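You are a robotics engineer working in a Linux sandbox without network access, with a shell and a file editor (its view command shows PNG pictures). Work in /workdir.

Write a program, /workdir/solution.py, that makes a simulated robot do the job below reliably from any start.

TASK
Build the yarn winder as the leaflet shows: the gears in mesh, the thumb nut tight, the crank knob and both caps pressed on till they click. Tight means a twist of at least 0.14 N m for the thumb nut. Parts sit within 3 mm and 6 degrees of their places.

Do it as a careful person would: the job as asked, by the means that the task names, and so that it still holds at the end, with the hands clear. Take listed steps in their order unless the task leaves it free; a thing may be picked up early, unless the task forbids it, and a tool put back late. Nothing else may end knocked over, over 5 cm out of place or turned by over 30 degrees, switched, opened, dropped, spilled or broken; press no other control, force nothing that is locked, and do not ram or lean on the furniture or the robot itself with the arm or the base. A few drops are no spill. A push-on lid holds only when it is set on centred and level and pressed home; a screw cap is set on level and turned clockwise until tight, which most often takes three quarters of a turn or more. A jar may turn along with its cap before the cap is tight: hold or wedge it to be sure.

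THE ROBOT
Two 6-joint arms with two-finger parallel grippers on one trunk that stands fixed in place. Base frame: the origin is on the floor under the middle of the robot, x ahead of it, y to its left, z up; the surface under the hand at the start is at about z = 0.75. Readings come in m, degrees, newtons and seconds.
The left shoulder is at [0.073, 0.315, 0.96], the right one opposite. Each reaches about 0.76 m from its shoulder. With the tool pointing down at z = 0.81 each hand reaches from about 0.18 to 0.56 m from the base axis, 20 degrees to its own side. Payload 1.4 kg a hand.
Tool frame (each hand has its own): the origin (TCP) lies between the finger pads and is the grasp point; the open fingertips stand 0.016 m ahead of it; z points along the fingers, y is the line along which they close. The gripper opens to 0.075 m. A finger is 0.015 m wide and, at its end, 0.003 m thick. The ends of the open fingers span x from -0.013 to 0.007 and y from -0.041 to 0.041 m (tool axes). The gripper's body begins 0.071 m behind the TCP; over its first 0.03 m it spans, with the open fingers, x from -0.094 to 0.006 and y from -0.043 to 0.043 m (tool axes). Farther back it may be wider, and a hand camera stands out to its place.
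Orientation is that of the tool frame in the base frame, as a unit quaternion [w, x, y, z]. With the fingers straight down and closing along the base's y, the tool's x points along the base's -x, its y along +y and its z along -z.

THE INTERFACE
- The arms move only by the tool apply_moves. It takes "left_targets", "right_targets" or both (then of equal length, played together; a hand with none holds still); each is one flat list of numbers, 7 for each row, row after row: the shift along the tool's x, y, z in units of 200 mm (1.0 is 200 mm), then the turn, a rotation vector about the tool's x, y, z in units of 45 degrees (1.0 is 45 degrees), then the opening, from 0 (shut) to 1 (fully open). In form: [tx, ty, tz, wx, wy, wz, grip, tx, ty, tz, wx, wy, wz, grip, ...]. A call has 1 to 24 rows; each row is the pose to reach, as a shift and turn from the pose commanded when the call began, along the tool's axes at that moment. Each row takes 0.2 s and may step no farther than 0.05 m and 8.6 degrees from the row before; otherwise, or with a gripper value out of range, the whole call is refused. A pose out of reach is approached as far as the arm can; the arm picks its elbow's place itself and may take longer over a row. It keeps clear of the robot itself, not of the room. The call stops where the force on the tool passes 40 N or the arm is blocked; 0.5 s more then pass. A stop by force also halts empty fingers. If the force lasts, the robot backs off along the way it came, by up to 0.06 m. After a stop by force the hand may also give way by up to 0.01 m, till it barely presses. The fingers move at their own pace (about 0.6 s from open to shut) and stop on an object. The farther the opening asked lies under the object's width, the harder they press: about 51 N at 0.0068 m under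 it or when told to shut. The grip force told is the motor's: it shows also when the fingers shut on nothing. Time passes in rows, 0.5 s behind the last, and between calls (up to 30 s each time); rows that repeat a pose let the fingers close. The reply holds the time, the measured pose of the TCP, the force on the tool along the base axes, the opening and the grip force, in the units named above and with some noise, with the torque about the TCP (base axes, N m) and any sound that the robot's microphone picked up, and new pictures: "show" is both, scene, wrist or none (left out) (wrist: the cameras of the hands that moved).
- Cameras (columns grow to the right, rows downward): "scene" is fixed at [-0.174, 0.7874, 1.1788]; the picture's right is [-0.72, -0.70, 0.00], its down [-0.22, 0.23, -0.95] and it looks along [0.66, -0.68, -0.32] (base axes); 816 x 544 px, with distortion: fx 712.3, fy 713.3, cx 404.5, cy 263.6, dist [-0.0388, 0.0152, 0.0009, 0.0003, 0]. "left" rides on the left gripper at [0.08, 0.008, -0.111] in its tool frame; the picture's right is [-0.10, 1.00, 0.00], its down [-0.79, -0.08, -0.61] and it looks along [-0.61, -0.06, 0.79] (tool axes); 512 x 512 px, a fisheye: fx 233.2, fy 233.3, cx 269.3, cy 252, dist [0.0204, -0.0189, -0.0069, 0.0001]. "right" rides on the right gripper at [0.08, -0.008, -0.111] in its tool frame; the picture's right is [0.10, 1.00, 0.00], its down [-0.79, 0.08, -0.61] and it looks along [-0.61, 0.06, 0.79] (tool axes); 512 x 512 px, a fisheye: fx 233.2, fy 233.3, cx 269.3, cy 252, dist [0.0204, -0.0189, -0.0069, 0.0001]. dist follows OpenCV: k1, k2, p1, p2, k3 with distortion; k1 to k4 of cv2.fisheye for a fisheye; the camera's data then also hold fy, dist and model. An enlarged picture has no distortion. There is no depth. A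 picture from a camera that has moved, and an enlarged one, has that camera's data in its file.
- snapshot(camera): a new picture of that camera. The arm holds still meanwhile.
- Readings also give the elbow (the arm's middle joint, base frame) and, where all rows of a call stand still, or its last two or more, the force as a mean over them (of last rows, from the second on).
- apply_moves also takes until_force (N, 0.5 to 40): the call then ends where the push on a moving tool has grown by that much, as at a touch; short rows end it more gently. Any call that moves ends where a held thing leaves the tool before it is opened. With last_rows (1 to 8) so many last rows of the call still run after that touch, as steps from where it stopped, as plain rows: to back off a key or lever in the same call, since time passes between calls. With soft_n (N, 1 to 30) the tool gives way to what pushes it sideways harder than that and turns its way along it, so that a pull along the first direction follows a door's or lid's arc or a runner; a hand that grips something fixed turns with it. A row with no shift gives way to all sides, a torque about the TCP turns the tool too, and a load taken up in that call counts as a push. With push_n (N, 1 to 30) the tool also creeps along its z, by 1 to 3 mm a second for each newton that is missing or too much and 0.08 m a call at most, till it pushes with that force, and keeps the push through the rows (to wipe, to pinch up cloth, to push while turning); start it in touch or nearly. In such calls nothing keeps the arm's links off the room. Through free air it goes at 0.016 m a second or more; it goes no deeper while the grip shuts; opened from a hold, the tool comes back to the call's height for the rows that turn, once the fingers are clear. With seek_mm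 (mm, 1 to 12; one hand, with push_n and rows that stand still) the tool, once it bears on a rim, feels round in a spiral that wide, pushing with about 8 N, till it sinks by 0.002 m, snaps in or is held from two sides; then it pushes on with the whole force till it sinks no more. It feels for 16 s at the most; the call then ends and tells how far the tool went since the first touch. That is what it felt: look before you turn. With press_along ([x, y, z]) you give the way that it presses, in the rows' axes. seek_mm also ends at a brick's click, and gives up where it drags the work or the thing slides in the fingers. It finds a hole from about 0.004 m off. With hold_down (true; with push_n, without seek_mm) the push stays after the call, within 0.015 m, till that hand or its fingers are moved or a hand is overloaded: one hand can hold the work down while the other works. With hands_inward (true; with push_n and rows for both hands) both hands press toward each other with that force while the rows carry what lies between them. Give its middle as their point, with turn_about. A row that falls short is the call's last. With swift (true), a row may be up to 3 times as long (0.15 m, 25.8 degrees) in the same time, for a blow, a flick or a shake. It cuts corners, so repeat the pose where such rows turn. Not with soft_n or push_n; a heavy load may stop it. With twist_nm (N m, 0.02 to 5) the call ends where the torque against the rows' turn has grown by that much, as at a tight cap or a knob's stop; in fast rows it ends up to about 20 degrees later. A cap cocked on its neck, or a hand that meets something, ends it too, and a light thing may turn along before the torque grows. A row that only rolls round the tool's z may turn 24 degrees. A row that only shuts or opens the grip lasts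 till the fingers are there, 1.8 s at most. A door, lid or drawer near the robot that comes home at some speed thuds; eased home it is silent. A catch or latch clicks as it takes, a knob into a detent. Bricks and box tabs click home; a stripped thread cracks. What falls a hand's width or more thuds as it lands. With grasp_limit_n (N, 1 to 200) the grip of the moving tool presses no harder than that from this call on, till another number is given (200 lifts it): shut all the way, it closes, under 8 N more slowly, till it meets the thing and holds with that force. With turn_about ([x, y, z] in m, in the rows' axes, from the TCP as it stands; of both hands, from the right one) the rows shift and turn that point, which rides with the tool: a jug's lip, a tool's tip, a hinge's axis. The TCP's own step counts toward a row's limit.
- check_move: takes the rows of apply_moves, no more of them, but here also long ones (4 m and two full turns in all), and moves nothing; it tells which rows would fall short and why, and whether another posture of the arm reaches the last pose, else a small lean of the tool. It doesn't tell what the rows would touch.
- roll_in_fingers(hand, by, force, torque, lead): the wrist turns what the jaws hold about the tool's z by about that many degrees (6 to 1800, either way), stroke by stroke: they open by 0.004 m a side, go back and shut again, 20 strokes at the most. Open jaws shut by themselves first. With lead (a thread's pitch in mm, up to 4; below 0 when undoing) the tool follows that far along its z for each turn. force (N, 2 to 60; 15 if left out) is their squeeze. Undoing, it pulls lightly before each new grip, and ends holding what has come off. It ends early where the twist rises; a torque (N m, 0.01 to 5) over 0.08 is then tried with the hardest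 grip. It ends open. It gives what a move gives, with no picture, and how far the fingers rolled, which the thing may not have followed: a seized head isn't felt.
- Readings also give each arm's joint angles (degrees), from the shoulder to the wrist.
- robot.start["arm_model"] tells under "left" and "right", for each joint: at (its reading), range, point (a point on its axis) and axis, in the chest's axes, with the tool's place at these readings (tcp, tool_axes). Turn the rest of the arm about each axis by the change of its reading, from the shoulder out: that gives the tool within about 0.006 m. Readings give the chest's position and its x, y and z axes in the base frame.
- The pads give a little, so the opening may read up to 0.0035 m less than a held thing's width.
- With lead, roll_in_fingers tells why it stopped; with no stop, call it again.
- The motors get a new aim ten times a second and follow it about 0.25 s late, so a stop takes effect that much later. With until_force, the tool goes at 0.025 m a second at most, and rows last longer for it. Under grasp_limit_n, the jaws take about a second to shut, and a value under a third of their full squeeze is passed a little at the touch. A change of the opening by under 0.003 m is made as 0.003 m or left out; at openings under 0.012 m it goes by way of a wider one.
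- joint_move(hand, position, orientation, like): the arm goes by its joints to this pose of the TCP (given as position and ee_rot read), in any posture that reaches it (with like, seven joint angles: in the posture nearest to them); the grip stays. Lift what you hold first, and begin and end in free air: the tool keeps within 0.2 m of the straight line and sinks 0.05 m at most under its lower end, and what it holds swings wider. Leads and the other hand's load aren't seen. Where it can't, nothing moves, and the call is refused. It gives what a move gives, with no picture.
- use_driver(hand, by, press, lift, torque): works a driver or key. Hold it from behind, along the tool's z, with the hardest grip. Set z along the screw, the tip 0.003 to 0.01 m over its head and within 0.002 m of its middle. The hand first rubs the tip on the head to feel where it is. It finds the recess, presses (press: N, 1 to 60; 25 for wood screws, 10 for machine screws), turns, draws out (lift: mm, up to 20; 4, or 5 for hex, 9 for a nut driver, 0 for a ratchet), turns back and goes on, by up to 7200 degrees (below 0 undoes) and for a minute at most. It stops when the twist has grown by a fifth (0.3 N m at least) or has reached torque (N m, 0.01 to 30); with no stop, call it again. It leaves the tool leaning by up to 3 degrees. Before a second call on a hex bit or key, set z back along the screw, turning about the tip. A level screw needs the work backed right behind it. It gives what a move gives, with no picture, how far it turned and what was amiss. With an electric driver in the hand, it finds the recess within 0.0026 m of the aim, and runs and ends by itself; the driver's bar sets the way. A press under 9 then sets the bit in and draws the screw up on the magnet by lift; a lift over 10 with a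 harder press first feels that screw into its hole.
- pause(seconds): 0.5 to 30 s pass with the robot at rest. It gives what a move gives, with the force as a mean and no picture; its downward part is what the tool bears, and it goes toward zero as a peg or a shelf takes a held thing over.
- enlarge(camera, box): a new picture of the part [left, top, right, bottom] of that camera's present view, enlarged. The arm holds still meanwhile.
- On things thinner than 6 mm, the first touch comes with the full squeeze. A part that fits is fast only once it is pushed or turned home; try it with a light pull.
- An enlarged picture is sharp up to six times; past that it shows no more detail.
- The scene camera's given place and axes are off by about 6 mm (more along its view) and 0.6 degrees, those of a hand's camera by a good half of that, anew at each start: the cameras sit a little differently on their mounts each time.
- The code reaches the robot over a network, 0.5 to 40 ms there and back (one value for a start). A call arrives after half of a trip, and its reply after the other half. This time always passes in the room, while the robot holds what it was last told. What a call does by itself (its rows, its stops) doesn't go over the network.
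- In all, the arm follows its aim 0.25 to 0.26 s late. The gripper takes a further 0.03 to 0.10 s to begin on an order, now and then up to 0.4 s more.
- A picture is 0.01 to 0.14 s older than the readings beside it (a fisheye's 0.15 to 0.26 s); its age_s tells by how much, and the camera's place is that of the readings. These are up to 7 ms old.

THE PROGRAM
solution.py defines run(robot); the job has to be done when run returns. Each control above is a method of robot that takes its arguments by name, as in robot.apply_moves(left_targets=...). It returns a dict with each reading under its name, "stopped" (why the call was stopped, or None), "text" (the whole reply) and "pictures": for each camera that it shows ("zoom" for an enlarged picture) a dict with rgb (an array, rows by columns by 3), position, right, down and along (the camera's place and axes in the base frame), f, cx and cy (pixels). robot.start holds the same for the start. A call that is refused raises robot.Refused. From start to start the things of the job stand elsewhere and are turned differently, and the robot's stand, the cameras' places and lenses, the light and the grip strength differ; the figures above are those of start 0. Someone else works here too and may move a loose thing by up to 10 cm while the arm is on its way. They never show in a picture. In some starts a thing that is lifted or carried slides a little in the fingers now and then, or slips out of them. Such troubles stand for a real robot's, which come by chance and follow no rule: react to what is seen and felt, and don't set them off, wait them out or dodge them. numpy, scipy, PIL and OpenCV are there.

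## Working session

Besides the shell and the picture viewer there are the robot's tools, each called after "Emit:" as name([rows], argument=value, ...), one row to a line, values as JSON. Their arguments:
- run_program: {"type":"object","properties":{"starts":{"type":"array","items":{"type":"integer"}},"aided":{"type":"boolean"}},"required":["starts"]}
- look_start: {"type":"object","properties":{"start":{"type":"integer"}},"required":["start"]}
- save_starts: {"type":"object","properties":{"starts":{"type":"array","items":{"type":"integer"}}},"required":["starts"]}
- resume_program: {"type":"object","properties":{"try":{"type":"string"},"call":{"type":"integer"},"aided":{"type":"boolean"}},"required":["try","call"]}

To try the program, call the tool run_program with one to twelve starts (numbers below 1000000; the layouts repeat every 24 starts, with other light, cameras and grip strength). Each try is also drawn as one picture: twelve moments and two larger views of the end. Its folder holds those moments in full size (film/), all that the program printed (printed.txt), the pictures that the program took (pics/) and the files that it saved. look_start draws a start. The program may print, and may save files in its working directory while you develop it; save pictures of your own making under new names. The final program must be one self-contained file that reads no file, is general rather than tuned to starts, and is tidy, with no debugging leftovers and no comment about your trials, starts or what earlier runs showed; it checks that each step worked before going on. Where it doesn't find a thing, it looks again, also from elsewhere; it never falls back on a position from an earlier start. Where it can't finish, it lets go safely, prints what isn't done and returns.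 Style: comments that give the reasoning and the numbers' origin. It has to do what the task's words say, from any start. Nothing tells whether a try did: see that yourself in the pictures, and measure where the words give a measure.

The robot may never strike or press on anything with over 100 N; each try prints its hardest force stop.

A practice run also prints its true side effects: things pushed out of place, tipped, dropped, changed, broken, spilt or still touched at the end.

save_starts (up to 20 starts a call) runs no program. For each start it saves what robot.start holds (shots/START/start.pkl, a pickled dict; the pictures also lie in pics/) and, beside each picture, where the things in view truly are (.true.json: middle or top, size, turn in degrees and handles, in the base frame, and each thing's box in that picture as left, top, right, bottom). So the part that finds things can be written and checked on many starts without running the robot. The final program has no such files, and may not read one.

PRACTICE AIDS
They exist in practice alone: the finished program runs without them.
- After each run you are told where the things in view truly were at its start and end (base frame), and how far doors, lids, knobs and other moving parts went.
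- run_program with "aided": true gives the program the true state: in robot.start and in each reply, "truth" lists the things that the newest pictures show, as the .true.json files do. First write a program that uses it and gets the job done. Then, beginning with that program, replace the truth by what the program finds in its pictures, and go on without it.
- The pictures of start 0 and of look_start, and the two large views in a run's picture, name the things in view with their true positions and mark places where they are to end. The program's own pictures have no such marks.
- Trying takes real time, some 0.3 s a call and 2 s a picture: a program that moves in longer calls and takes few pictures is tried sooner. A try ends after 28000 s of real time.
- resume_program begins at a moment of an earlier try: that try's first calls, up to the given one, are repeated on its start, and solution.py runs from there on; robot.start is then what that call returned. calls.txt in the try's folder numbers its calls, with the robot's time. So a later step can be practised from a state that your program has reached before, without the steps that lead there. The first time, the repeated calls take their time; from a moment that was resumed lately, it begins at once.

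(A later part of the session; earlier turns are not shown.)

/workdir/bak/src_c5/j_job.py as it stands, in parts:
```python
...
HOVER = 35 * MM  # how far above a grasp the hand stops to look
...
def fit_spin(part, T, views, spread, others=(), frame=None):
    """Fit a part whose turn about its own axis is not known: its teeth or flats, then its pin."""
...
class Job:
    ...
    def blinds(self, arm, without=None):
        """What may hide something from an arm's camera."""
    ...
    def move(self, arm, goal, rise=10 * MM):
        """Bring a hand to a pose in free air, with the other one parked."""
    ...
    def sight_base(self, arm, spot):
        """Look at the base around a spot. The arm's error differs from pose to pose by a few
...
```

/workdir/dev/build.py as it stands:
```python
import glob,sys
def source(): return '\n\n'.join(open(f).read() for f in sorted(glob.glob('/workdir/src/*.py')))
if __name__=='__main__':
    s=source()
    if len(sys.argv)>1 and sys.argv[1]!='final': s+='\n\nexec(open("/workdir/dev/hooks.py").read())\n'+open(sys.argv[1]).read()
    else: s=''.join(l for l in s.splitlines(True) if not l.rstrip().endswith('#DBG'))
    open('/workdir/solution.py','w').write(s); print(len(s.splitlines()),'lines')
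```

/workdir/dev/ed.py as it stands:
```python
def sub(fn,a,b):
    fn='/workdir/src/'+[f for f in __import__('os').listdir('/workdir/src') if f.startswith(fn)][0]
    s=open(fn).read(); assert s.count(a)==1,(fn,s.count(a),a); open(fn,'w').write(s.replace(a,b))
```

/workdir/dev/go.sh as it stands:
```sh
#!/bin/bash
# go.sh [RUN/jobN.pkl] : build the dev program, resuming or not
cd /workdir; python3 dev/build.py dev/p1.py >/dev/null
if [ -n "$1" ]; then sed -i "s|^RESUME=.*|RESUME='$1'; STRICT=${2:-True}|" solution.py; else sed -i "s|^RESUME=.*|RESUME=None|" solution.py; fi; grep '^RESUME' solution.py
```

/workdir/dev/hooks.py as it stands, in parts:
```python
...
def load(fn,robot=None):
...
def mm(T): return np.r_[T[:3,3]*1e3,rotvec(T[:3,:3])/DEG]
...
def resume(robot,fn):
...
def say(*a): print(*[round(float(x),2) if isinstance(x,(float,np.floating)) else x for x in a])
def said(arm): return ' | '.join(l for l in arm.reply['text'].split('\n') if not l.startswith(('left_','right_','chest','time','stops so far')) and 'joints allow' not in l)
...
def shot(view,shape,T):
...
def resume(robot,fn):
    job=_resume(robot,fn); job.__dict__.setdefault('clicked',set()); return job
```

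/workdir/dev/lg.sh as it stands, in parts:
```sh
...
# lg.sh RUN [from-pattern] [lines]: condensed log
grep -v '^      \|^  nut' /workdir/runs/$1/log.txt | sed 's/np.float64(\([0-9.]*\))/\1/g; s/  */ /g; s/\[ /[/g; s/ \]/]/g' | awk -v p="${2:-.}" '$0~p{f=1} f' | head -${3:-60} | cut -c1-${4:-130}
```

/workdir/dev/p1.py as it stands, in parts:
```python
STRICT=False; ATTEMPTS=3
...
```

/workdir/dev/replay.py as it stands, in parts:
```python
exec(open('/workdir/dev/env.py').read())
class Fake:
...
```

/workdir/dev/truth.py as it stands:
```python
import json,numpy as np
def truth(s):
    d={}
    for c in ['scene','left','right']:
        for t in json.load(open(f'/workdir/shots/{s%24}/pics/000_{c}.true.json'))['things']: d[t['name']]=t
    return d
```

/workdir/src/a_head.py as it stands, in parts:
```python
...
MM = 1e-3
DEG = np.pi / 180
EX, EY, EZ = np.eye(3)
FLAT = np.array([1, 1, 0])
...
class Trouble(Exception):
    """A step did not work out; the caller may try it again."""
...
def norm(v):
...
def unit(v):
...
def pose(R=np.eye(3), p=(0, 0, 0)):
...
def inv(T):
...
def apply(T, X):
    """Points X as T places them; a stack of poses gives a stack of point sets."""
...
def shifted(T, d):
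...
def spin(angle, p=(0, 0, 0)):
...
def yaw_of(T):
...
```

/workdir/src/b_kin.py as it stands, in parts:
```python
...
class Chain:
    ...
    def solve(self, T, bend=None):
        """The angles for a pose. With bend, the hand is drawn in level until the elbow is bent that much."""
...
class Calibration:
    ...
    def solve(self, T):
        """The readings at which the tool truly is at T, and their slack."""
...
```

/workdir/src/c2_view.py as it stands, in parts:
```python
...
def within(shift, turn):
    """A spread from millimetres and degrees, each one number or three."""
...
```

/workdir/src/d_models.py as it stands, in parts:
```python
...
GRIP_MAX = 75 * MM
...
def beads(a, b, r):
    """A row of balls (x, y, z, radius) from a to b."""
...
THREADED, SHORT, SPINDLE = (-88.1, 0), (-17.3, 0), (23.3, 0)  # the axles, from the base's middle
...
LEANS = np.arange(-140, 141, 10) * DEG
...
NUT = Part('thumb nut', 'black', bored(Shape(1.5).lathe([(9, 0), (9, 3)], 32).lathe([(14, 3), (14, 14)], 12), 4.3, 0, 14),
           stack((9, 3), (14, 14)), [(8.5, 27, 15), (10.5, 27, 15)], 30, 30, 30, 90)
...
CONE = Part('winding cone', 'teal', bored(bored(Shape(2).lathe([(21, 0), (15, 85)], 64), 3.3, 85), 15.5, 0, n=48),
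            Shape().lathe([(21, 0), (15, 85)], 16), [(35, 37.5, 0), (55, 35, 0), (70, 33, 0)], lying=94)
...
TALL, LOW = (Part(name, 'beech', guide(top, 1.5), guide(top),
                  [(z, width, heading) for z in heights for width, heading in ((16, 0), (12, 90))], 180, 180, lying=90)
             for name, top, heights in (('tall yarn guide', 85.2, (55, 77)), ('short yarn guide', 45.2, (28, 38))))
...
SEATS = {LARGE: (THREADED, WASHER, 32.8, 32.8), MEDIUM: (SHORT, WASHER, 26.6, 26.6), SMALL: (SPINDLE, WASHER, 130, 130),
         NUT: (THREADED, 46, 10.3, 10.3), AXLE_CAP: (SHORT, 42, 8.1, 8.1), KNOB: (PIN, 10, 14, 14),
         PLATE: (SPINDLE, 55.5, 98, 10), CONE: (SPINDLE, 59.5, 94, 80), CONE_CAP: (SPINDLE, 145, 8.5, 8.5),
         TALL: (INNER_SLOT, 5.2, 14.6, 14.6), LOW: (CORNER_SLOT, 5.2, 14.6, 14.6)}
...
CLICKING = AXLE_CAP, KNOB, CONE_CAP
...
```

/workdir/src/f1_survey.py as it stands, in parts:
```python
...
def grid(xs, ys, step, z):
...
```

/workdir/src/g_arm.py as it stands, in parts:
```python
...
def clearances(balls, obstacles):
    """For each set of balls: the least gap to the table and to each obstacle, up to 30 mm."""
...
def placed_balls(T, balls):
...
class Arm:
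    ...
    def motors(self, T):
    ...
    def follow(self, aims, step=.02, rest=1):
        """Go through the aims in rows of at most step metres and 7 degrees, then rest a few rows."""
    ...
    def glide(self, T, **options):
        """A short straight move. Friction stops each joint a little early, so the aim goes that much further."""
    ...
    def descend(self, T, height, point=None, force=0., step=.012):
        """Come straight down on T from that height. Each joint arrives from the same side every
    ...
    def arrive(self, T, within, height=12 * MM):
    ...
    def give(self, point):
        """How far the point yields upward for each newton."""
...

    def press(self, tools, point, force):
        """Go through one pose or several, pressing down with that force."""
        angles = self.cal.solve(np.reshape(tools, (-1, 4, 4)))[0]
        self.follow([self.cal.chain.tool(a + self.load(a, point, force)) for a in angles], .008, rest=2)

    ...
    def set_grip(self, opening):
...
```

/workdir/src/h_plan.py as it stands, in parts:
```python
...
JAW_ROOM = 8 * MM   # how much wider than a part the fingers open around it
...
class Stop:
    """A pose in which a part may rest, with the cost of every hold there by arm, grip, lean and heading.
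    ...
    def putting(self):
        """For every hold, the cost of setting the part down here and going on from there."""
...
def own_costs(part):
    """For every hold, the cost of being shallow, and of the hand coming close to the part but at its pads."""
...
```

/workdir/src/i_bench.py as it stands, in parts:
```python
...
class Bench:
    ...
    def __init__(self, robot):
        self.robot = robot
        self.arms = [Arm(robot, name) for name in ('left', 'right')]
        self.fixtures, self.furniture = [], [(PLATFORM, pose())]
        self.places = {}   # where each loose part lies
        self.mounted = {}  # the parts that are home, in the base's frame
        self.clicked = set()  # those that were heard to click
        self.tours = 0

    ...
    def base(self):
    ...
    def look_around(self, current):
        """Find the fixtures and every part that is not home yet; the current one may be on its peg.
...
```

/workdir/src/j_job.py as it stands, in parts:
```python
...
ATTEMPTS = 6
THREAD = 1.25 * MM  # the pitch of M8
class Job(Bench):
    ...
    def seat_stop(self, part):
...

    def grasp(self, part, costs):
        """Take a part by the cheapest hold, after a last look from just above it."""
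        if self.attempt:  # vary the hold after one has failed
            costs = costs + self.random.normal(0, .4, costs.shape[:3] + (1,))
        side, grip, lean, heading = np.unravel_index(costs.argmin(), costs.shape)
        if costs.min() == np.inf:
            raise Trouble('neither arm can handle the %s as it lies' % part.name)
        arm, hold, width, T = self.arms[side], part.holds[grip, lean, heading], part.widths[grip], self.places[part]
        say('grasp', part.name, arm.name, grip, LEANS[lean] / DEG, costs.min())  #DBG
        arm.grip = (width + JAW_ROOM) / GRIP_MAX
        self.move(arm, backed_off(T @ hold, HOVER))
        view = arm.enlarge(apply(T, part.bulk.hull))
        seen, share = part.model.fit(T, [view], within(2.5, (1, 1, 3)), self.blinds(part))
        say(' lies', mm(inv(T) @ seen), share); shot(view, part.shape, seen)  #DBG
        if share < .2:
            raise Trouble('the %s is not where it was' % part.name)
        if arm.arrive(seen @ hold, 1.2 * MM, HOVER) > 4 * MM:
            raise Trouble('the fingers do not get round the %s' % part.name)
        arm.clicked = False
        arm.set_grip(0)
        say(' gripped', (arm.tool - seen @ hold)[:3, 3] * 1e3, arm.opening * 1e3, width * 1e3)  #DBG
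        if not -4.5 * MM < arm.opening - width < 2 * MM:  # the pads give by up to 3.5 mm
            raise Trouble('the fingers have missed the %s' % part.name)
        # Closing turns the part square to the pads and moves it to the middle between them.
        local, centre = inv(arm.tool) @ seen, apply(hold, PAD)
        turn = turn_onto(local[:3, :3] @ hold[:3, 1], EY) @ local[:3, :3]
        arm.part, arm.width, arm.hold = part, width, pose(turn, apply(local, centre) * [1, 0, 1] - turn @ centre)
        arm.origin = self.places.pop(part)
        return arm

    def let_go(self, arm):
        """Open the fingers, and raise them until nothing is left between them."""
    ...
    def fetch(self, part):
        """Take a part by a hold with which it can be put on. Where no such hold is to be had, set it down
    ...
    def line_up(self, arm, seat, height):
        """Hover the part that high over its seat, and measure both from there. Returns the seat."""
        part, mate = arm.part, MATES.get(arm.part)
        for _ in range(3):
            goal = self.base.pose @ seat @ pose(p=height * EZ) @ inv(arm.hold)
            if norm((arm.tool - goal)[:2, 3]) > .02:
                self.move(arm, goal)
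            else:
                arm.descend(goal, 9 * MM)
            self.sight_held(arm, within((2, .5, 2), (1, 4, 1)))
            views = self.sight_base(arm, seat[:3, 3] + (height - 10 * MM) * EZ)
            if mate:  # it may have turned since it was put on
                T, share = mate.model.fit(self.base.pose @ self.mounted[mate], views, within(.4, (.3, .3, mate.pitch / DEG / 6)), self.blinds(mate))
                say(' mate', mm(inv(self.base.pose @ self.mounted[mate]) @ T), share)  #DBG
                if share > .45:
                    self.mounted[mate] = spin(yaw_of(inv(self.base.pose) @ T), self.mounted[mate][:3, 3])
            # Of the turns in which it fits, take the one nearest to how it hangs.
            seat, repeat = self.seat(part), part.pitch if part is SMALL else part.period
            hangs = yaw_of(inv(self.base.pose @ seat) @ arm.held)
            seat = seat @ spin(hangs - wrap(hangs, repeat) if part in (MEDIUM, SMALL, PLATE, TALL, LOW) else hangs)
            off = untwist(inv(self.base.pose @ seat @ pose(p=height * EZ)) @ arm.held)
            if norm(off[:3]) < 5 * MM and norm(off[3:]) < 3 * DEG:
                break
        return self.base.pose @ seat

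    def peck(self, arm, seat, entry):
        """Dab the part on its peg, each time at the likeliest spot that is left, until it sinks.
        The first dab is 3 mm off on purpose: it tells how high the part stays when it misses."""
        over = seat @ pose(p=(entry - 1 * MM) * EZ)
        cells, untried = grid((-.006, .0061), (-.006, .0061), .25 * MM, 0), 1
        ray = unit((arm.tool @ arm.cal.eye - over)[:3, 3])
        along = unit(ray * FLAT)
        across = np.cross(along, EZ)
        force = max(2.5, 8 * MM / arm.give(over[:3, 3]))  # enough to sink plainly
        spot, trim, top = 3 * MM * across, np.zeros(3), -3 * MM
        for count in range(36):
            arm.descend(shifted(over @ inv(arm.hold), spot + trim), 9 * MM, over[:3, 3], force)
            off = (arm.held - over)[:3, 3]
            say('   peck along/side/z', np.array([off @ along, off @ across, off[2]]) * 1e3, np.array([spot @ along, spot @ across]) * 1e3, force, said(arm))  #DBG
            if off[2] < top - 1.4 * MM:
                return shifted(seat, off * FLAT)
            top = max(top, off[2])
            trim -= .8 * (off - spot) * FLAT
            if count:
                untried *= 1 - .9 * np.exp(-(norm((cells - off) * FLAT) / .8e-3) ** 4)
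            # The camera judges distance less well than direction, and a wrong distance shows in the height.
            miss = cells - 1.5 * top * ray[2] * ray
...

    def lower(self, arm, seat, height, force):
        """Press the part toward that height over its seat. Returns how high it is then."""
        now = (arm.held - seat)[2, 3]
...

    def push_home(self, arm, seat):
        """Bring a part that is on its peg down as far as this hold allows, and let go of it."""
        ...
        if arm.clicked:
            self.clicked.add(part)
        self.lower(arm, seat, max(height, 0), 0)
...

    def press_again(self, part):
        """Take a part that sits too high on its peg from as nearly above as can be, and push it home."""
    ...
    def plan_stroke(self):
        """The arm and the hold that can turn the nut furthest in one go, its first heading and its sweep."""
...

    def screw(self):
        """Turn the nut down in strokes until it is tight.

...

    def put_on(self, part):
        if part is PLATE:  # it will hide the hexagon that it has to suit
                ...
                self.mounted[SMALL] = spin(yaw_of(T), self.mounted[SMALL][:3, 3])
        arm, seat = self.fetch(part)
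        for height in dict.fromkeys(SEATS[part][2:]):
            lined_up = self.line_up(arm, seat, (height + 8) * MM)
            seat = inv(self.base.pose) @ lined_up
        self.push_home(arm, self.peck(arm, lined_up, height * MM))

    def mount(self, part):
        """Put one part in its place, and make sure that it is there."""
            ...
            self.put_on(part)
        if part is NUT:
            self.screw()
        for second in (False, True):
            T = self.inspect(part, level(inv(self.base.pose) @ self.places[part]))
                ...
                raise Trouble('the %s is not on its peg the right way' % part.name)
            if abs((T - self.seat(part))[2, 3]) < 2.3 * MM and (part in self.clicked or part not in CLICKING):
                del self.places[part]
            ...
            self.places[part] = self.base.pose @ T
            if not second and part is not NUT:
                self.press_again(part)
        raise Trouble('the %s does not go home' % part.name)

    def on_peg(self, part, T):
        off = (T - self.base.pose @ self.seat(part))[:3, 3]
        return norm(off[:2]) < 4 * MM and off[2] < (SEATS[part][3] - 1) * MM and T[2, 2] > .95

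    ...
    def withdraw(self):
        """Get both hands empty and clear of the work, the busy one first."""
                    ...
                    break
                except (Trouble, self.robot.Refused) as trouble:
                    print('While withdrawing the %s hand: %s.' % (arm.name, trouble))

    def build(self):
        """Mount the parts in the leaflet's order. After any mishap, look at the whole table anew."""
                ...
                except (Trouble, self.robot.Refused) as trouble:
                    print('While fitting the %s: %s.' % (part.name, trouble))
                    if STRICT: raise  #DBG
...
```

```bash
cd /workdir && cat runs/03[5-9]_start*/log.txt runs/04*_start*/log.txt 2>/dev/null | grep "^While" | sed 's/While fitting the //; s/[0-9.]\+/N/g' | sort | uniq -c | sort -rn | head -40; echo; for s in 15 19 21; do echo "== $s"; grep -n -B7 -A1 "^While" runs/041_start$s/log.txt | sed 's/np.float64(\([0-9.]*\))/\1/g; s/  */ /g' | cut -c1-170; done
```

```text
     19 While withdrawing the left hand: no clear way for the left armN
      5 yarn plate: the base is not where it wasN
      5 short yarn guide: neither arm can handle the short yarn guide as it liesN
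      4 crank knob: the crank knob is nowhere to be seenN
      4 crank knob: the crank knob is not on its pegN
      3 medium gear: no clear way for the left armN
      3 large gear: no clear way for the left armN
      3 crank knob: the left arm stopped (out of reach)N
      3 crank knob: neither arm can handle the crank knob as it liesN
      2 winding cone: the winding cone sticks on its way downN
      2 winding cone: the winding cone is nowhere to be seenN
      2 thumb nut: the base is not where it wasN
      2 medium gear: the fingers have missed the medium gearN
      2 large gear: the pictures of the table do not agreeN
      2 large gear: the left arm stopped: stopped in row N (left hand): the arm was blocked (forearm on something outside); the commanded pose is now the measured oneN
      2 crank knob: the right arm stopped (out of reach)N
      2 crank knob: the crank knob is not on its peg the right wayN
      2 crank knob: the base is not where it wasN
      2 While withdrawing the left hand: the left arm stopped (out of reach)N
      1 yarn plate: neither arm can handle the yarn plate as it liesN
      1 thumb nut: the thumb nut is nowhere to be seenN
      1 thumb nut: the thumb nut does not go downN
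      1 thumb nut: the left arm stopped (stopped in row N (left hand): the force on the tool passed its limit at N N (the readings are from after the stop); the commanded pose is now the measured one)N
      1 thumb nut: the left arm stopped (out of reach)N
      1 tall yarn guide: the tall yarn guide sits badly in the fingersN
      1 small gear: the small gear is not where it wasN
      1 small gear: the left arm stopped (out of reach)N
      1 short yarn guide: the short yarn guide is not where it wasN
      1 medium gear: the base is not where it wasN
      1 large gear: the left arm stopped: stopped in row N (left hand): the force on the tool passed its limit at N N (the readings are from after the stop); the commanded pose is now the measured oneN
      1 large gear: the large gear is not where it wasN
      1 large gear: the fingers have missed the large gearN
      1 large gear: the base is not where it wasN
      1 crank knob: the left arm stopped: stopped in row N (left hand): the arm was blocked; the commanded pose is now the measured oneN
      1 crank knob: no clear way for the right armN
      1 axle cap: the right arm stopped (out of reach)N
      1 axle cap: the left arm stopped (stopped in row N (left hand): the arm was blocked; the commanded pose is now the measured one)N
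      1 axle cap: the fingers have missed the axle capN
      1 axle cap: the base is not where it wasN
      1 axle cap: the axle cap is the other way upN

== 15
218- pulse 12 [-0.26 -0.49 2.75 0.2 -0.07 0.11] 
219- pulse 16 [-0.53 -0.52 2.72 0.44 -0.1 -0.07] 
220- pulse 20 [ 0.36 -0.44 2.72 0.38 -0.19 -0.16] 
221- pulse 24 [-1.04 -0.82 2.64 0.15 -0.33 -0.2 ] 
222- pulse 28 [-0. -0.51 2.15 0.12 -0.17 -0.14] 
223- pulse 32 [ 0.04 -0.4 1.91 0.51 -1.08 -0.13] 
224- ! 606 left stopped in row 13 (left hand): the arm was blocked; the commanded pose is now the measured one
225:While fitting the axle cap: the left arm stopped (stopped in row 13 (left hand): the arm was blocked; the commanded pose is now the measured one).
226- fixture [(array([ 0.89, -2.26, -0.71]), 0.68), (array([ 1.1 , -2.3 , -0.74]), 0.69)]
--
237-found crank knob 0.58 
238- base [-1.69 0.33 -0.96] [-0.05 -0.08 0.15] 0.76
239- base [ 1.25 -0.79 0.53] [ 0.04 -0.07 -0.07] 0.75
240- inspected axle cap [-0.08 -0.19 1.05 -0.12 0.01 -0.01] [0.93, 0.94, 0.28]
241-grasp axle cap left 0 0.0 0.71
242- lies [-0.45 -0.84 -1.16 -0.12 -0.06 0. ] 0.78
243- gripped [ 0.63 -0.37 -2.18] 20.4 18.0
244:While fitting the axle cap: the fingers have missed the axle cap.
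245- fixture [(array([-0.14, -0.55, 0.04]), 0.7), (array([-0.2 , -0.59, 0.1 ]), 0.7)]
== 19
131- base [ 1.33 0.93 -0.09] [ 0.09 -0.02 -0.02] 0.78
132- inspected thumb nut [ -0.04 0.31 0.06 -0. 0.06 -29.8 ] [0.85, 0.73, 0.82, 0.73, 0.38, 0.72]
133-[checkpoint 518 thumb nut 1032 s]
134-grasp axle cap left 1 -20.0 2.7
135- lies [-1.1 0.57 -0.3 0.01 -0. 0. ] 0.57
136- gripped [-0.08 -0.28 -0.49] 17.0 18.0
137- flipped? 0.27 0.45
138:While fitting the axle cap: the axle cap is the other way up.
139- set down [-1.87 0.37 2.52 0.12 -0.17 0.17]
== 21
330- base [-0.67 -0.96 -0.66] [ 0.01 -0.01 0.01] 0.77
331- inspected short yarn guide [ -0.16 -0.14 -0.39 0.08 0.42 -179.84] [0.76, 0.65, 0.22]
332-[checkpoint 802 short yarn guide 1550 s]
333-grasp tall yarn guide right 0 30.0 1.07
334- lies [ 0.76 -0.35 -1.49 -0. 0.1 -0.01] 0.72
335- gripped [ 0.45 -0.05 -1.44] 15.2 16.0
336- held [-2.12 0.03 -1.03 -0.65 -3.99 0.31] 0.57
337:While fitting the tall yarn guide: the tall yarn guide sits badly in the fingers.
338- set down [-0.57 0.83 11.66 0.52 0.46 -0.39]
```

```bash
cd /workdir && cp -r src bak/src_c9a && cat > t.py <<'EOF'
exec(open('/workdir/dev/ed.py').read())
sub('d','CONE: (SPINDLE, 59.5, 94, 80)','CONE: (SPINDLE, 59.5, 94, 77)')
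sub('j','off[2] < (SEATS[part][3] - 1) * MM and T[2, 2] > .95','off[2] < .85 * SEATS[part][3] * MM and T[2, 2] > .95')
s=open('src/j_job.py').read()
a=s.index('    def peck('); b=s.index('    def lower(')
s=s[:a]+'''    def peck(self, arm, seat):
        """Dab the part on its peg, each time at the likeliest spot that is left, until it sinks.
        Returns the seat as the arm has felt it.

        The first dab is 3 mm off on purpose: it tells how high the part stays when it misses. Dabs may
        nudge the work, so after ten of them it is measured anew, and the next ones are firmer."""
        entry = SEATS[arm.part][3] * MM
        cells, untried = grid((-.006, .0061), (-.006, .0061), .25 * MM, 0), 1
        for firmness in (1, 1.5, 2, 2):
            seat = self.line_up(arm, seat, entry + 8 * MM)
            over = self.base.pose @ seat @ pose(p=(entry - 1 * MM) * EZ)
            ray = unit((arm.tool @ arm.cal.eye - over)[:3, 3])
            along = unit(ray * FLAT)
            across = np.cross(along, EZ)
            force = firmness * max(2.5, 8 * MM / arm.give(over[:3, 3]))  # enough to sink plainly
            force = min(force, arm.firmest(over[:3, 3]))
            spot, trim, top, untried = 3 * MM * across, np.zeros(3), -3 * MM, untried ** .5
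            for count in range(11):
                arm.descend(shifted(over @ inv(arm.hold), spot + trim), 9 * MM, over[:3, 3], force)
                off = (arm.held - over)[:3, 3]
                say('   peck along/side/z', np.array([off @ along, off @ across, off[2]]) * 1e3, np.array([spot @ along, spot @ across]) * 1e3, force, said(arm))  #DBG
                if norm(off * FLAT) > 8 * MM:  # it has slid off beside the peg
                    break
                if off[2] < top - 1.4 * MM:
                    return shifted(self.base.pose @ seat, off * FLAT)
                top = max(top, off[2])
                trim -= .8 * (off - spot) * FLAT
                if count:
                    untried *= 1 - .9 * np.exp(-(norm((cells - off) * FLAT) / .8e-3) ** 4)
                # The camera judges distance less well than direction, and a wrong distance shows in the height.
                miss = cells - 1.5 * top * ray[2] * ray
                belief = (1 + ((miss @ along / (.6e-3 + 1.8e-3 * ray @ along)) ** 2 + (miss @ across / .6e-3) ** 2) / 4) ** -3
                spot = cells.reshape(-1, 3)[cv2.GaussianBlur(belief * untried, (0, 0), 2).argmax()]
            arm.glide(shifted(arm.tool, (12 * MM - off[2]) * EZ), step=.008)
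        raise Trouble('the %s does not find its peg' % arm.part.name)

'''+s[b:]
a=s.index('    def screw('); b=s.index('    def put_on(')
s=s[:a]+'''    def stroke(self, arm, start, sweep, height):
        """Turn the gripped nut clockwise by at most sweep. Returns how far it went, and whether it is tight.

        The wrist's springs serve as a torque wrench: turning freely, the tool trails its aim by about
        0.5 degrees, and each further degree is 0.175 N m. Near the end each step leads by only 4 degrees,
        which limits the twist to 0.6 N m. A lag of 2.5 degrees is over twice the twist that is asked for.
        The hand then leans on the base, so that the table holds it; if it turns along even so, the nut
        has taken more than the 0.14 N m that a lag of 1.3 degrees stands for, and can be turned no further."""
        seat = self.seat(NUT)[:3, 3]
        axis, angle, lag, stalls = apply(self.base.pose, seat), 0, 0, 0

        def tool(turn):
            return pose(p=axis) @ spin(-turn) @ pose(p=-axis) @ start

        while angle < sweep - 3 * DEG and stalls < 2:
            left = height - THREAD * angle / (2 * np.pi)
            near = lag > 1.3 * DEG or left < .6 * MM
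            aim = min(angle + (4 if near else 15 if left < 2.5 * MM else 30) * DEG, sweep + 1 * DEG)
            arm.press(tool(np.linspace(angle, aim, 5)[1:]), axis, min(12 if left < .6 * MM else 5, arm.firmest(axis)))
            lag = yaw_of(arm.tool @ inv(tool(aim)))
            angle, stalled = aim - lag, lag > 2.5 * DEG
            if left < 1.5 * MM: say('     ', aim / DEG, lag / DEG, arm.firmest(axis), said(arm))  #DBG
            if lag > 1.3 * DEG and left < 1.2 * MM and not stalled:
                before = self.base.pose
                arm.press(tool(angle), axis, 0)
                self.sight_base(arm, seat + 10 * MM * EZ)
                stalled = yaw_of(before @ inv(self.base.pose)) > 1 * DEG
            stalls = stalls + 1 if stalled else 0
        arm.press(tool(angle), axis, 0)
        return angle, stalls == 2

    def screw(self):
        """Turn the nut down in strokes until it is tight, and watch that it sinks meanwhile."""
        arm, hold, sweep = self.plan_stroke()
        say('screw', arm.name, np.arccos(-hold[2, 2]) / DEG, sweep / DEG)  #DBG
        height = (inv(self.base.pose) @ self.places[NUT] - self.seat(NUT))[2, 3]
        turned, lowest = 0, height

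        def tool(angle, lift=0.):
            return self.base.pose @ self.seat(NUT) @ spin(-angle, (height + lift) * EZ) @ hold

        arm.grip = (NUT.widths[0] + JAW_ROOM) / GRIP_MAX
        self.move(arm, tool(0, HOVER))
        for count in itertools.count():
            arm.descend(tool(0, 0 if count else 12 * MM), 5 * MM)
            if count % 3 == 0 or height < 1.2 * MM:  # the base creeps a little with each stroke
                views = self.sight_base(arm, self.seat(NUT)[:3, 3] + 10 * MM * EZ)
                seat = self.base.pose @ self.seat(NUT)
                T, share = fit_spin(NUT, shifted(seat, height * EZ), views[:1], within((.4, .4, 1.2), (1, 1, 6)), self.blinds(NUT))
                say('  nut', count, turned / DEG, height * 1e3, mm(inv(seat) @ T), share); shot(views[0], NUT.shape, T)  #DBG
                self.places[NUT], height = T, (T - seat)[2, 3]
                if height < lowest - .7 * MM:
                    turned, lowest = 0, height
                if share < .3 or height < -2.2 * MM or turned > 3 * 360 * DEG:
                    raise Trouble('the thumb nut does not go down')
                arm.arrive(tool(0), 1.2 * MM, 5 * MM if count else 12 * MM)
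            arm.set_grip(0)
            angle, tight = self.stroke(arm, tool(0), sweep, height)
            turned += angle
            height = max(height - THREAD * angle / (2 * np.pi), 0)
            if tight:
                self.fastened.add(NUT)
                return self.let_go(arm)
            arm.set_grip(NUT.widths[0] + JAW_ROOM)
            arm.follow(arm.motors(tool(np.linspace(angle, 0, 20), 4 * MM)))

    def make_room(self, part):
        """A slot close to the robot's own body leaves no room for the hand. In that case draw the
        base lengthwise by its cone, no further than needed."""
        home, own = self.base.pose, own_costs(part)
        rim = np.vstack([beads((x, -50, 10), (x, 50, 10), 5) for x in (-140, 140)])
        around = [(fixture.bulk, fixture.pose) for fixture in self.fixtures[1:]] + self.furniture
        around += [(other.bulk, T) for other, T in self.places.items()]
        options = []
        for shift in np.array([0, 20, -20, 30, -30, 40, -40]) * MM:
            self.base.pose = home @ pose(p=shift * EX)
            if not shift or clearances(placed_balls(self.base.pose[None], rim), around)[0, 1:].min() > 3 * MM:
                options.append(((own + self.seat_stop(part).putting()).min() + 3 * bool(shift) + abs(shift) / .02, shift))
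            self.base.pose = home
            if options[0][0] < 4:
                return
        shift = min(options)[1] * home[:3, 0]
        if not shift.any():
            return
        say('make room', options)  #DBG
        T, obstacles = home @ self.mounted[CONE], self.obstacles(CONE)
        costs = own_costs(CONE) + sum(Stop(CONE, shifted(T, way), self.arms, obstacles).costs for way in (0, shift))
        arm, goal = self.reach_for(CONE, T, costs + 40 * CONE.holds[..., 2, 3])  # a low hold can't tip the base
        arm.set_grip(0)
        for _ in range(2):  # the soft arm trails under the drag
            arm.glide(shifted(arm.cal.tool(arm.cal.chain.solve(arm.aim)), (goal - arm.tool)[:3, 3] * FLAT + shift), step=.004, rest=3)
            say(' dragged', (arm.tool - goal)[:3, 3] * 1e3)  #DBG
        self.base.pose = shifted(home, (arm.tool - goal)[:3, 3] * FLAT)
        arm.glide(arm.tool, step=.004, rest=2)
        self.let_go(arm)
        self.look_around(part)

'''+s[b:]
open('src/j_job.py','w').write(s)
sub('j','''        arm, seat = self.fetch(part)
        for height in dict.fromkeys(SEATS[part][2:]):
            lined_up = self.line_up(arm, seat, (height + 8) * MM)
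            seat = inv(self.base.pose) @ lined_up
        self.push_home(arm, self.peck(arm, lined_up, height * MM))
''','''        if part in (LOW, TALL):
            self.make_room(part)
        self.fastened.discard(part)
        arm, seat = self.fetch(part)
        tip, entry = SEATS[part][2:]
        if tip > entry:  # its wide opening passes over the spindle first
            seat = self.line_up(arm, seat, (tip + 8) * MM)
        self.push_home(arm, self.peck(arm, seat))
''')
sub('j','''                break
        return self.base.pose @ seat
''','''                break
        return seat
''')
sub('j','"""Hover the part that high over its seat, and measure both from there. Returns the seat."""','"""Hover the part that high over its seat, and measure both from there. Seats are in the base\'s frame."""')
sub('j','''        if part is NUT:
            self.screw()
''','''        if part is NUT and part not in self.fastened:
            self.screw()
''')
sub('j','(part in self.clicked or part not in CLICKING)','(part in self.fastened or part not in CLICKING)')
sub('j','self.clicked.add(part)','self.fastened.add(part)')
sub('i','self.clicked = set()  # those that were heard to click','self.fastened = set()  # those that were heard to click, or felt to be tight')
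sub('j','''    def grasp(self, part, costs):
        """Take a part by the cheapest hold, after a last look from just above it."""
''','''    def reach_for(self, part, T, costs):
        """Put open fingers round a part by the cheapest hold, after a last look from just above it.
        Returns the arm, the part's pose as seen, the hold and its width."""
''')
sub('j','''        arm, hold, width, T = self.arms[side], part.holds[grip, lean, heading], part.widths[grip], self.places[part]''','''        arm, hold, width = self.arms[side], part.holds[grip, lean, heading], part.widths[grip]''')
sub('j','''            raise Trouble('the fingers do not get round the %s' % part.name)
        arm.clicked = False
''','''            raise Trouble('the fingers do not get round the %s' % part.name)
        return arm, seen, hold, width

    def grasp(self, part, costs):
        arm, seen, hold, width = self.reach_for(part, self.places[part], costs)
        arm.clicked = False
''')
sub('j','''        arm, goal = self.reach_for(CONE, T, costs + 40 * CONE.holds[..., 2, 3])  # a low hold can't tip the base
        arm.set_grip(0)
        for _ in range(2):  # the soft arm trails under the drag
            arm.glide(shifted(arm.cal.tool(arm.cal.chain.solve(arm.aim)), (goal - arm.tool)[:3, 3] * FLAT + shift), step=.004, rest=3)
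            say(' dragged', (arm.tool - goal)[:3, 3] * 1e3)  #DBG
        self.base.pose = shifted(home, (arm.tool - goal)[:3, 3] * FLAT)
''','''        arm = self.reach_for(CONE, T, costs + 40 * CONE.holds[..., 2, 3])[0]  # a low hold can't tip the base
        arm.set_grip(0)
        start = aim = arm.tool
        for _ in range(2):  # the soft arm trails under the drag
            aim = shifted(aim, shift - (arm.tool - start)[:3, 3] * FLAT)
            arm.glide(aim, step=.004, rest=3)
            say(' dragged', (arm.tool - start)[:3, 3] * 1e3)  #DBG
        self.base.pose = shifted(home, (arm.tool - start)[:3, 3] * FLAT)
''')
sub('g','''    def press(self, tools, point, force):''','''    def firmest(self, point):
        """The hardest lasting push through the point. A joint that trails its aim by over 11 degrees
        counts as blocked, and that ends the call."""
        return 8 * DEG / abs(self.load(self.angles, point, 1)).max()

    def press(self, tools, point, force):''')
sub('j','''                except (Trouble, self.robot.Refused) as trouble:
                    print('While withdrawing''','''                except Exception as trouble:
                    print('While withdrawing''')
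sub('j','''                except (Trouble, self.robot.Refused) as trouble:
                    print('While fitting the %s: %s.' % (part.name, trouble))
                    if STRICT: raise  #DBG
''','''                except Exception as trouble:  # a failed check, a refused call, or a fit that had nothing to go on
                    print('While fitting the %s: %s.' % (part.name, trouble))
                    if STRICT: raise  #DBG
                    if not isinstance(trouble, Trouble): import traceback; print(traceback.format_exc())  #DBG
''')
EOF
python3 t.py && sed -i "s/job.__dict__.setdefault('clicked',set()); return job/job.__dict__.setdefault('fastened',job.__dict__.pop('clicked',set())); return job/" dev/hooks.py && grep -n "clicked" src/*.py | cut -c1-150
```

```text
src/g_arm.py:52:        self.clicked = False
src/g_arm.py:66:        self.clicked |= 'snap' in reply['text'] or 'click' in reply['text']
src/j_job.py:63:        arm.clicked = False
src/j_job.py:200:            home = arm.clicked if part in CLICKING else height < 1.5 * MM or part is NUT
src/j_job.py:205:        if arm.clicked:
```

```bash
cd /workdir && export OMP_NUM_THREADS=1 && cat > t.py <<'EOF'
exec(open('/workdir/dev/ed.py').read())
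sub('j','''            if not second and part is not NUT:
                self.press_again(part)
''','''            if part is NUT:
                self.fastened.discard(part)
            elif not second:
                self.press_again(part)
''')
exec(open('/workdir/dev/env.py').read())
job=load('runs/041_start11/job757.pkl')
def rf(part,T,costs):
    k=np.unravel_index(costs.argmin(),costs.shape); print(k,costs.min(),LEANS[k[2]]/DEG); raise SystemExit
job.reach_for=rf
t=time.time(); job.make_room(TALL); print(time.time()-t); job.make_room(LOW)
EOF
python3 t.py; cat > dev/p2.py <<'EOF'
STRICT=True; ATTEMPTS=3
RESUME='041_start22/job247.pkl'
def run(robot):
    import traceback
    job=resume(robot,RESUME); robot=job.robot
    out=sys.stdout; sys.stdout=open('log.txt','w',buffering=1); err=''
    try:
        job.mount(NUT); job.withdraw()
    except Exception: err=traceback.format_exc()[-800:]; print(err)
    sys.stdout=out; print(err,'END',len(job.mounted),robot.n)
EOF
python3 dev/build.py dev/p2.py
```

```text
0.128281831741333
make room [(np.float64(inf), np.float64(0.0)), (np.float64(5.317262190197138), np.float64(-0.02)), (np.float64(5.4477637326075055), np.float64(-0.03)), (np.float64(5.045334431271677), np.float64(-0.04))]
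(np.int64(0), np.int64(0), np.int64(11), np.int64(10)) 2.4790360561445137 -29.999999999999996
2122 lines
```

Emit:
resume_program(try="041_start22", call=247)

```text
start 22: the program ran to its end; ended at 1064 s after 292 calls; force stops 0; side effects: none; picture: runs/042_start22/film.png
truly, at the start (base frame, m): yarn winder base middle [0.554, -0.005, 0.827], turned -93.0 degrees; large gear middle [0.528, 0.329, 0.77], turned -168.0 degrees; medium gear middle [0.39, 0.243, 0.767], turned -82.0 degrees; small gear middle [0.503, 0.212, 0.779], turned 33.0 degrees; yarn plate middle [0.541, -0.248, 0.766], turned 165.0 degrees; winding cone middle [0.677, -0.259, 0.768], turned 79.0 degrees; tall yarn guide middle [0.579, -0.324, 0.814], turned -100.0 degrees; short yarn guide middle [0.568, -0.383, 0.794], turned -100.0 degrees; thumb nut middle [0.58, 0.422, 0.757], turned 161.0 degrees; axle cap middle [0.409, 0.403, 0.76], turned 58.0 degrees; crank knob middle [0.555, 0.161, 0.76], turned 35.0 degrees; cone cap middle [0.388, -0.181, 0.764], turned -126.0 degrees; gear board middle [0.505, 0.295, 0.754], turned -90.0 degrees; cone board middle [0.487, -0.297, 0.762], turned -100.0 degrees
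truly, at the end (base frame, m): yarn winder base middle [0.549, -0.004, 0.827], turned -95.0 degrees; large gear middle [0.557, 0.084, 0.787], turned 130.0 degrees; medium gear middle [0.551, 0.014, 0.784], turned -148.0 degrees; small gear middle [0.547, -0.027, 0.796], turned 10.0 degrees; yarn plate middle [0.541, -0.248, 0.766], turned 165.0 degrees; winding cone middle [0.677, -0.259, 0.768], turned 79.0 degrees; tall yarn guide middle [0.579, -0.324, 0.814], turned -100.0 degrees; short yarn guide middle [0.568, -0.383, 0.794], turned -100.0 degrees; thumb nut middle [0.557, 0.084, 0.805], turned 56.0 degrees; axle cap middle [0.409, 0.403, 0.76], turned 58.0 degrees; crank knob middle [0.555, 0.161, 0.76], turned 35.0 degrees; cone cap middle [0.388, -0.181, 0.764], turned -126.0 degrees; cone board middle [0.487, -0.297, 0.762], turned -100.0 degrees; gear board middle [0.505, 0.295, 0.754], turned -90.0 degrees
 END 4 539
```

```bash
cd /workdir
grep -v "gear " runs/042_start22/log.txt | sed 's/np.float64(\([0-9.]*\))/\1/g; s/  */ /g' | cut -c1-90 | tr '\n' ';' | fold -w 220
```

```text
grasp thumb nut left 1 30.0 1.56; lies [-0.4 -0.4 -0.19 0.11 -0.02 0.72] 0.86; gripped [-0.36 -0.39 -0.42] 26.0 27.0; flipped? 0.84 0.69; held [ 0.19 -0.01 -0.06 -0.28 0.15 0.1 ] 0.84; flipped? 0.74 0.62; held [-0.29 0.0
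8 0.25 0.02 0.42 -0. ] 0.74; base [ 0.06 0.87 -1.1 ] [-0.05 -0.02 0. ] 0.65; peck along/side/z [0.32 2.73 0.47] [0. 3.] 2.5 ; peck along/side/z [ 0.16 0.39 -2.16] [ 0.35 -0.04] 2.5 ; lower 7.0 3.5 [ 0.41 -0.43 7.06 0.13 
-0.33 0.01] ; lower 7.06 0 [ 1.47 0.12 7.65 -0.06 -0.19 -0.21] ;screw left 40.0 120.0; base [ 0.31 -0.21 -0.47] [ 0.04 0.02 -0.22] 0.68; nut 0 0.0 7.65 [ 0.16 0.17 7.89 0.02 -0. -1.3 ] 0.85; base [ 0.03 -0.2 0.05] [0.02 
0.02 0.02] 0.67; nut 3 352.59 6.67 [ 0.16 0.13 6.68 -0.02 0.02 1.47] 0.89; base [-0.4 0.52 0.25] [0.01 0.02 0.08] 0.67; nut 6 354.27 5.45 [0.08 0.07 5.41 0.02 0.01 1.67] 0.85; base [-0.32 0.2 0.12] [ 0.03 0.01 -0.17] 0.6
8; nut 9 355.78 4.18 [ 0.11 0.12 4.12 -0. 0.09 -16.5 ] 0.85; base [ 0.18 -0.06 -0.07] [0.01 0.01 0.08] 0.68; nut 12 353.59 2.9 [ 0.16 0.13 2.83 0.03 0.03 -13.36] 0.88; base [ 0.22 -0.38 -0.15] [0.02 0.01 0.05] 0.67; nut 
15 357.57 1.59 [ 0.05 0.05 1.68 0.01 0.06 -1.65] 0.88; 73.4 0.51 11.24 ; 87.9 0.95 12.4 ; 101.94 0.49 15.3 ; 116.45 0.66 21.05 ; 121.0 0.42 20.09 ; 15.0 0.18 17.02 ; 29.82 0.71 13.32 ; 44.11 0.48 11.59 ; 58.64 0.68 11.14
 ; 72.96 0.77 11.23 ; 87.19 1.04 12.31 ; 101.15 0.76 14.97 ; 115.39 0.4 21.04 ; 121.0 0.04 19.94 ; base [-0.08 -0.03 0.07] [ 0.04 -0.01 -0.06] 0.71; nut 17 241.54 0.85 [-0.03 -0.04 0.78 0.05 0.02 -2.86] 0.87; 15.0 0.81 1
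7.45 ; 29.19 0.46 13.38 ; 43.74 0.52 11.58 ; 58.22 0.78 11.01 ; 61.44 0.65 11.01 ; 64.8 0.93 10.87 ; 67.86 0.41 11.0 ; 71.45 0.63 11.08 ; 74.82 0.63 11.31 ; 78.19 1.02 11.46 ; 81.17 0.62 11.76 ; 84.56 0.53 12.05 ; 88.03 
0.6 12.48 ; 91.43 0.65 12.97 ; 94.78 0.76 13.59 ; 98.02 1.11 13.99 ; 100.9 0.77 14.88 ; 104.14 0.34 15.89 ; 107.8 0.54 17.47 ; 111.25 0.63 18.89 ; 114.63 0.31 21.04 ; 118.32 0.72 20.42 ; base [-0.09 0.22 0.07] [ 0.05 -0.
01 0.01] 0.7; nut 18 117.6 0.37 [ 0.1 0.11 0.34 0.07 0.05 -1.77] 0.91; 4.0 0.41 20.2 ; 7.59 0.56 20.66 ; 11.03 0.91 18.62 ; 14.12 0.96 17.25 ; 17.15 0.79 15.99 ; 20.36 0.95 14.99 ; 23.41 1.62 14.46 ; base [-0.65 -0.97 0.
3 ] [ 0.01 0.05 -0.08] 0.69; 25.79 0.98 13.85 ; 28.81 1.32 13.24 ; base [ 0.15 0.96 -0.04] [0.04 0.05 0.02] 0.7; 31.5 2.82 12.85 ; 32.68 3.37 12.74 ; base [-0.89 1.19 0.38] [-0.03 -0.1 -1.7 ] 0.7; base [ 0.55 0.07 -0.46]
 [-0.04 0.01 -0.23] 0.73; inspected thumb nut [-0.03 -0.06 0.09 0.1 -0.11 -0.17] [0.75, 0.69, 0.81, 0.74, 0.25, 0.7;
```

```bash
cd /workdir && dev/go.sh && cp -r src bak/src_c9b
```

```text
RESUME=None
```

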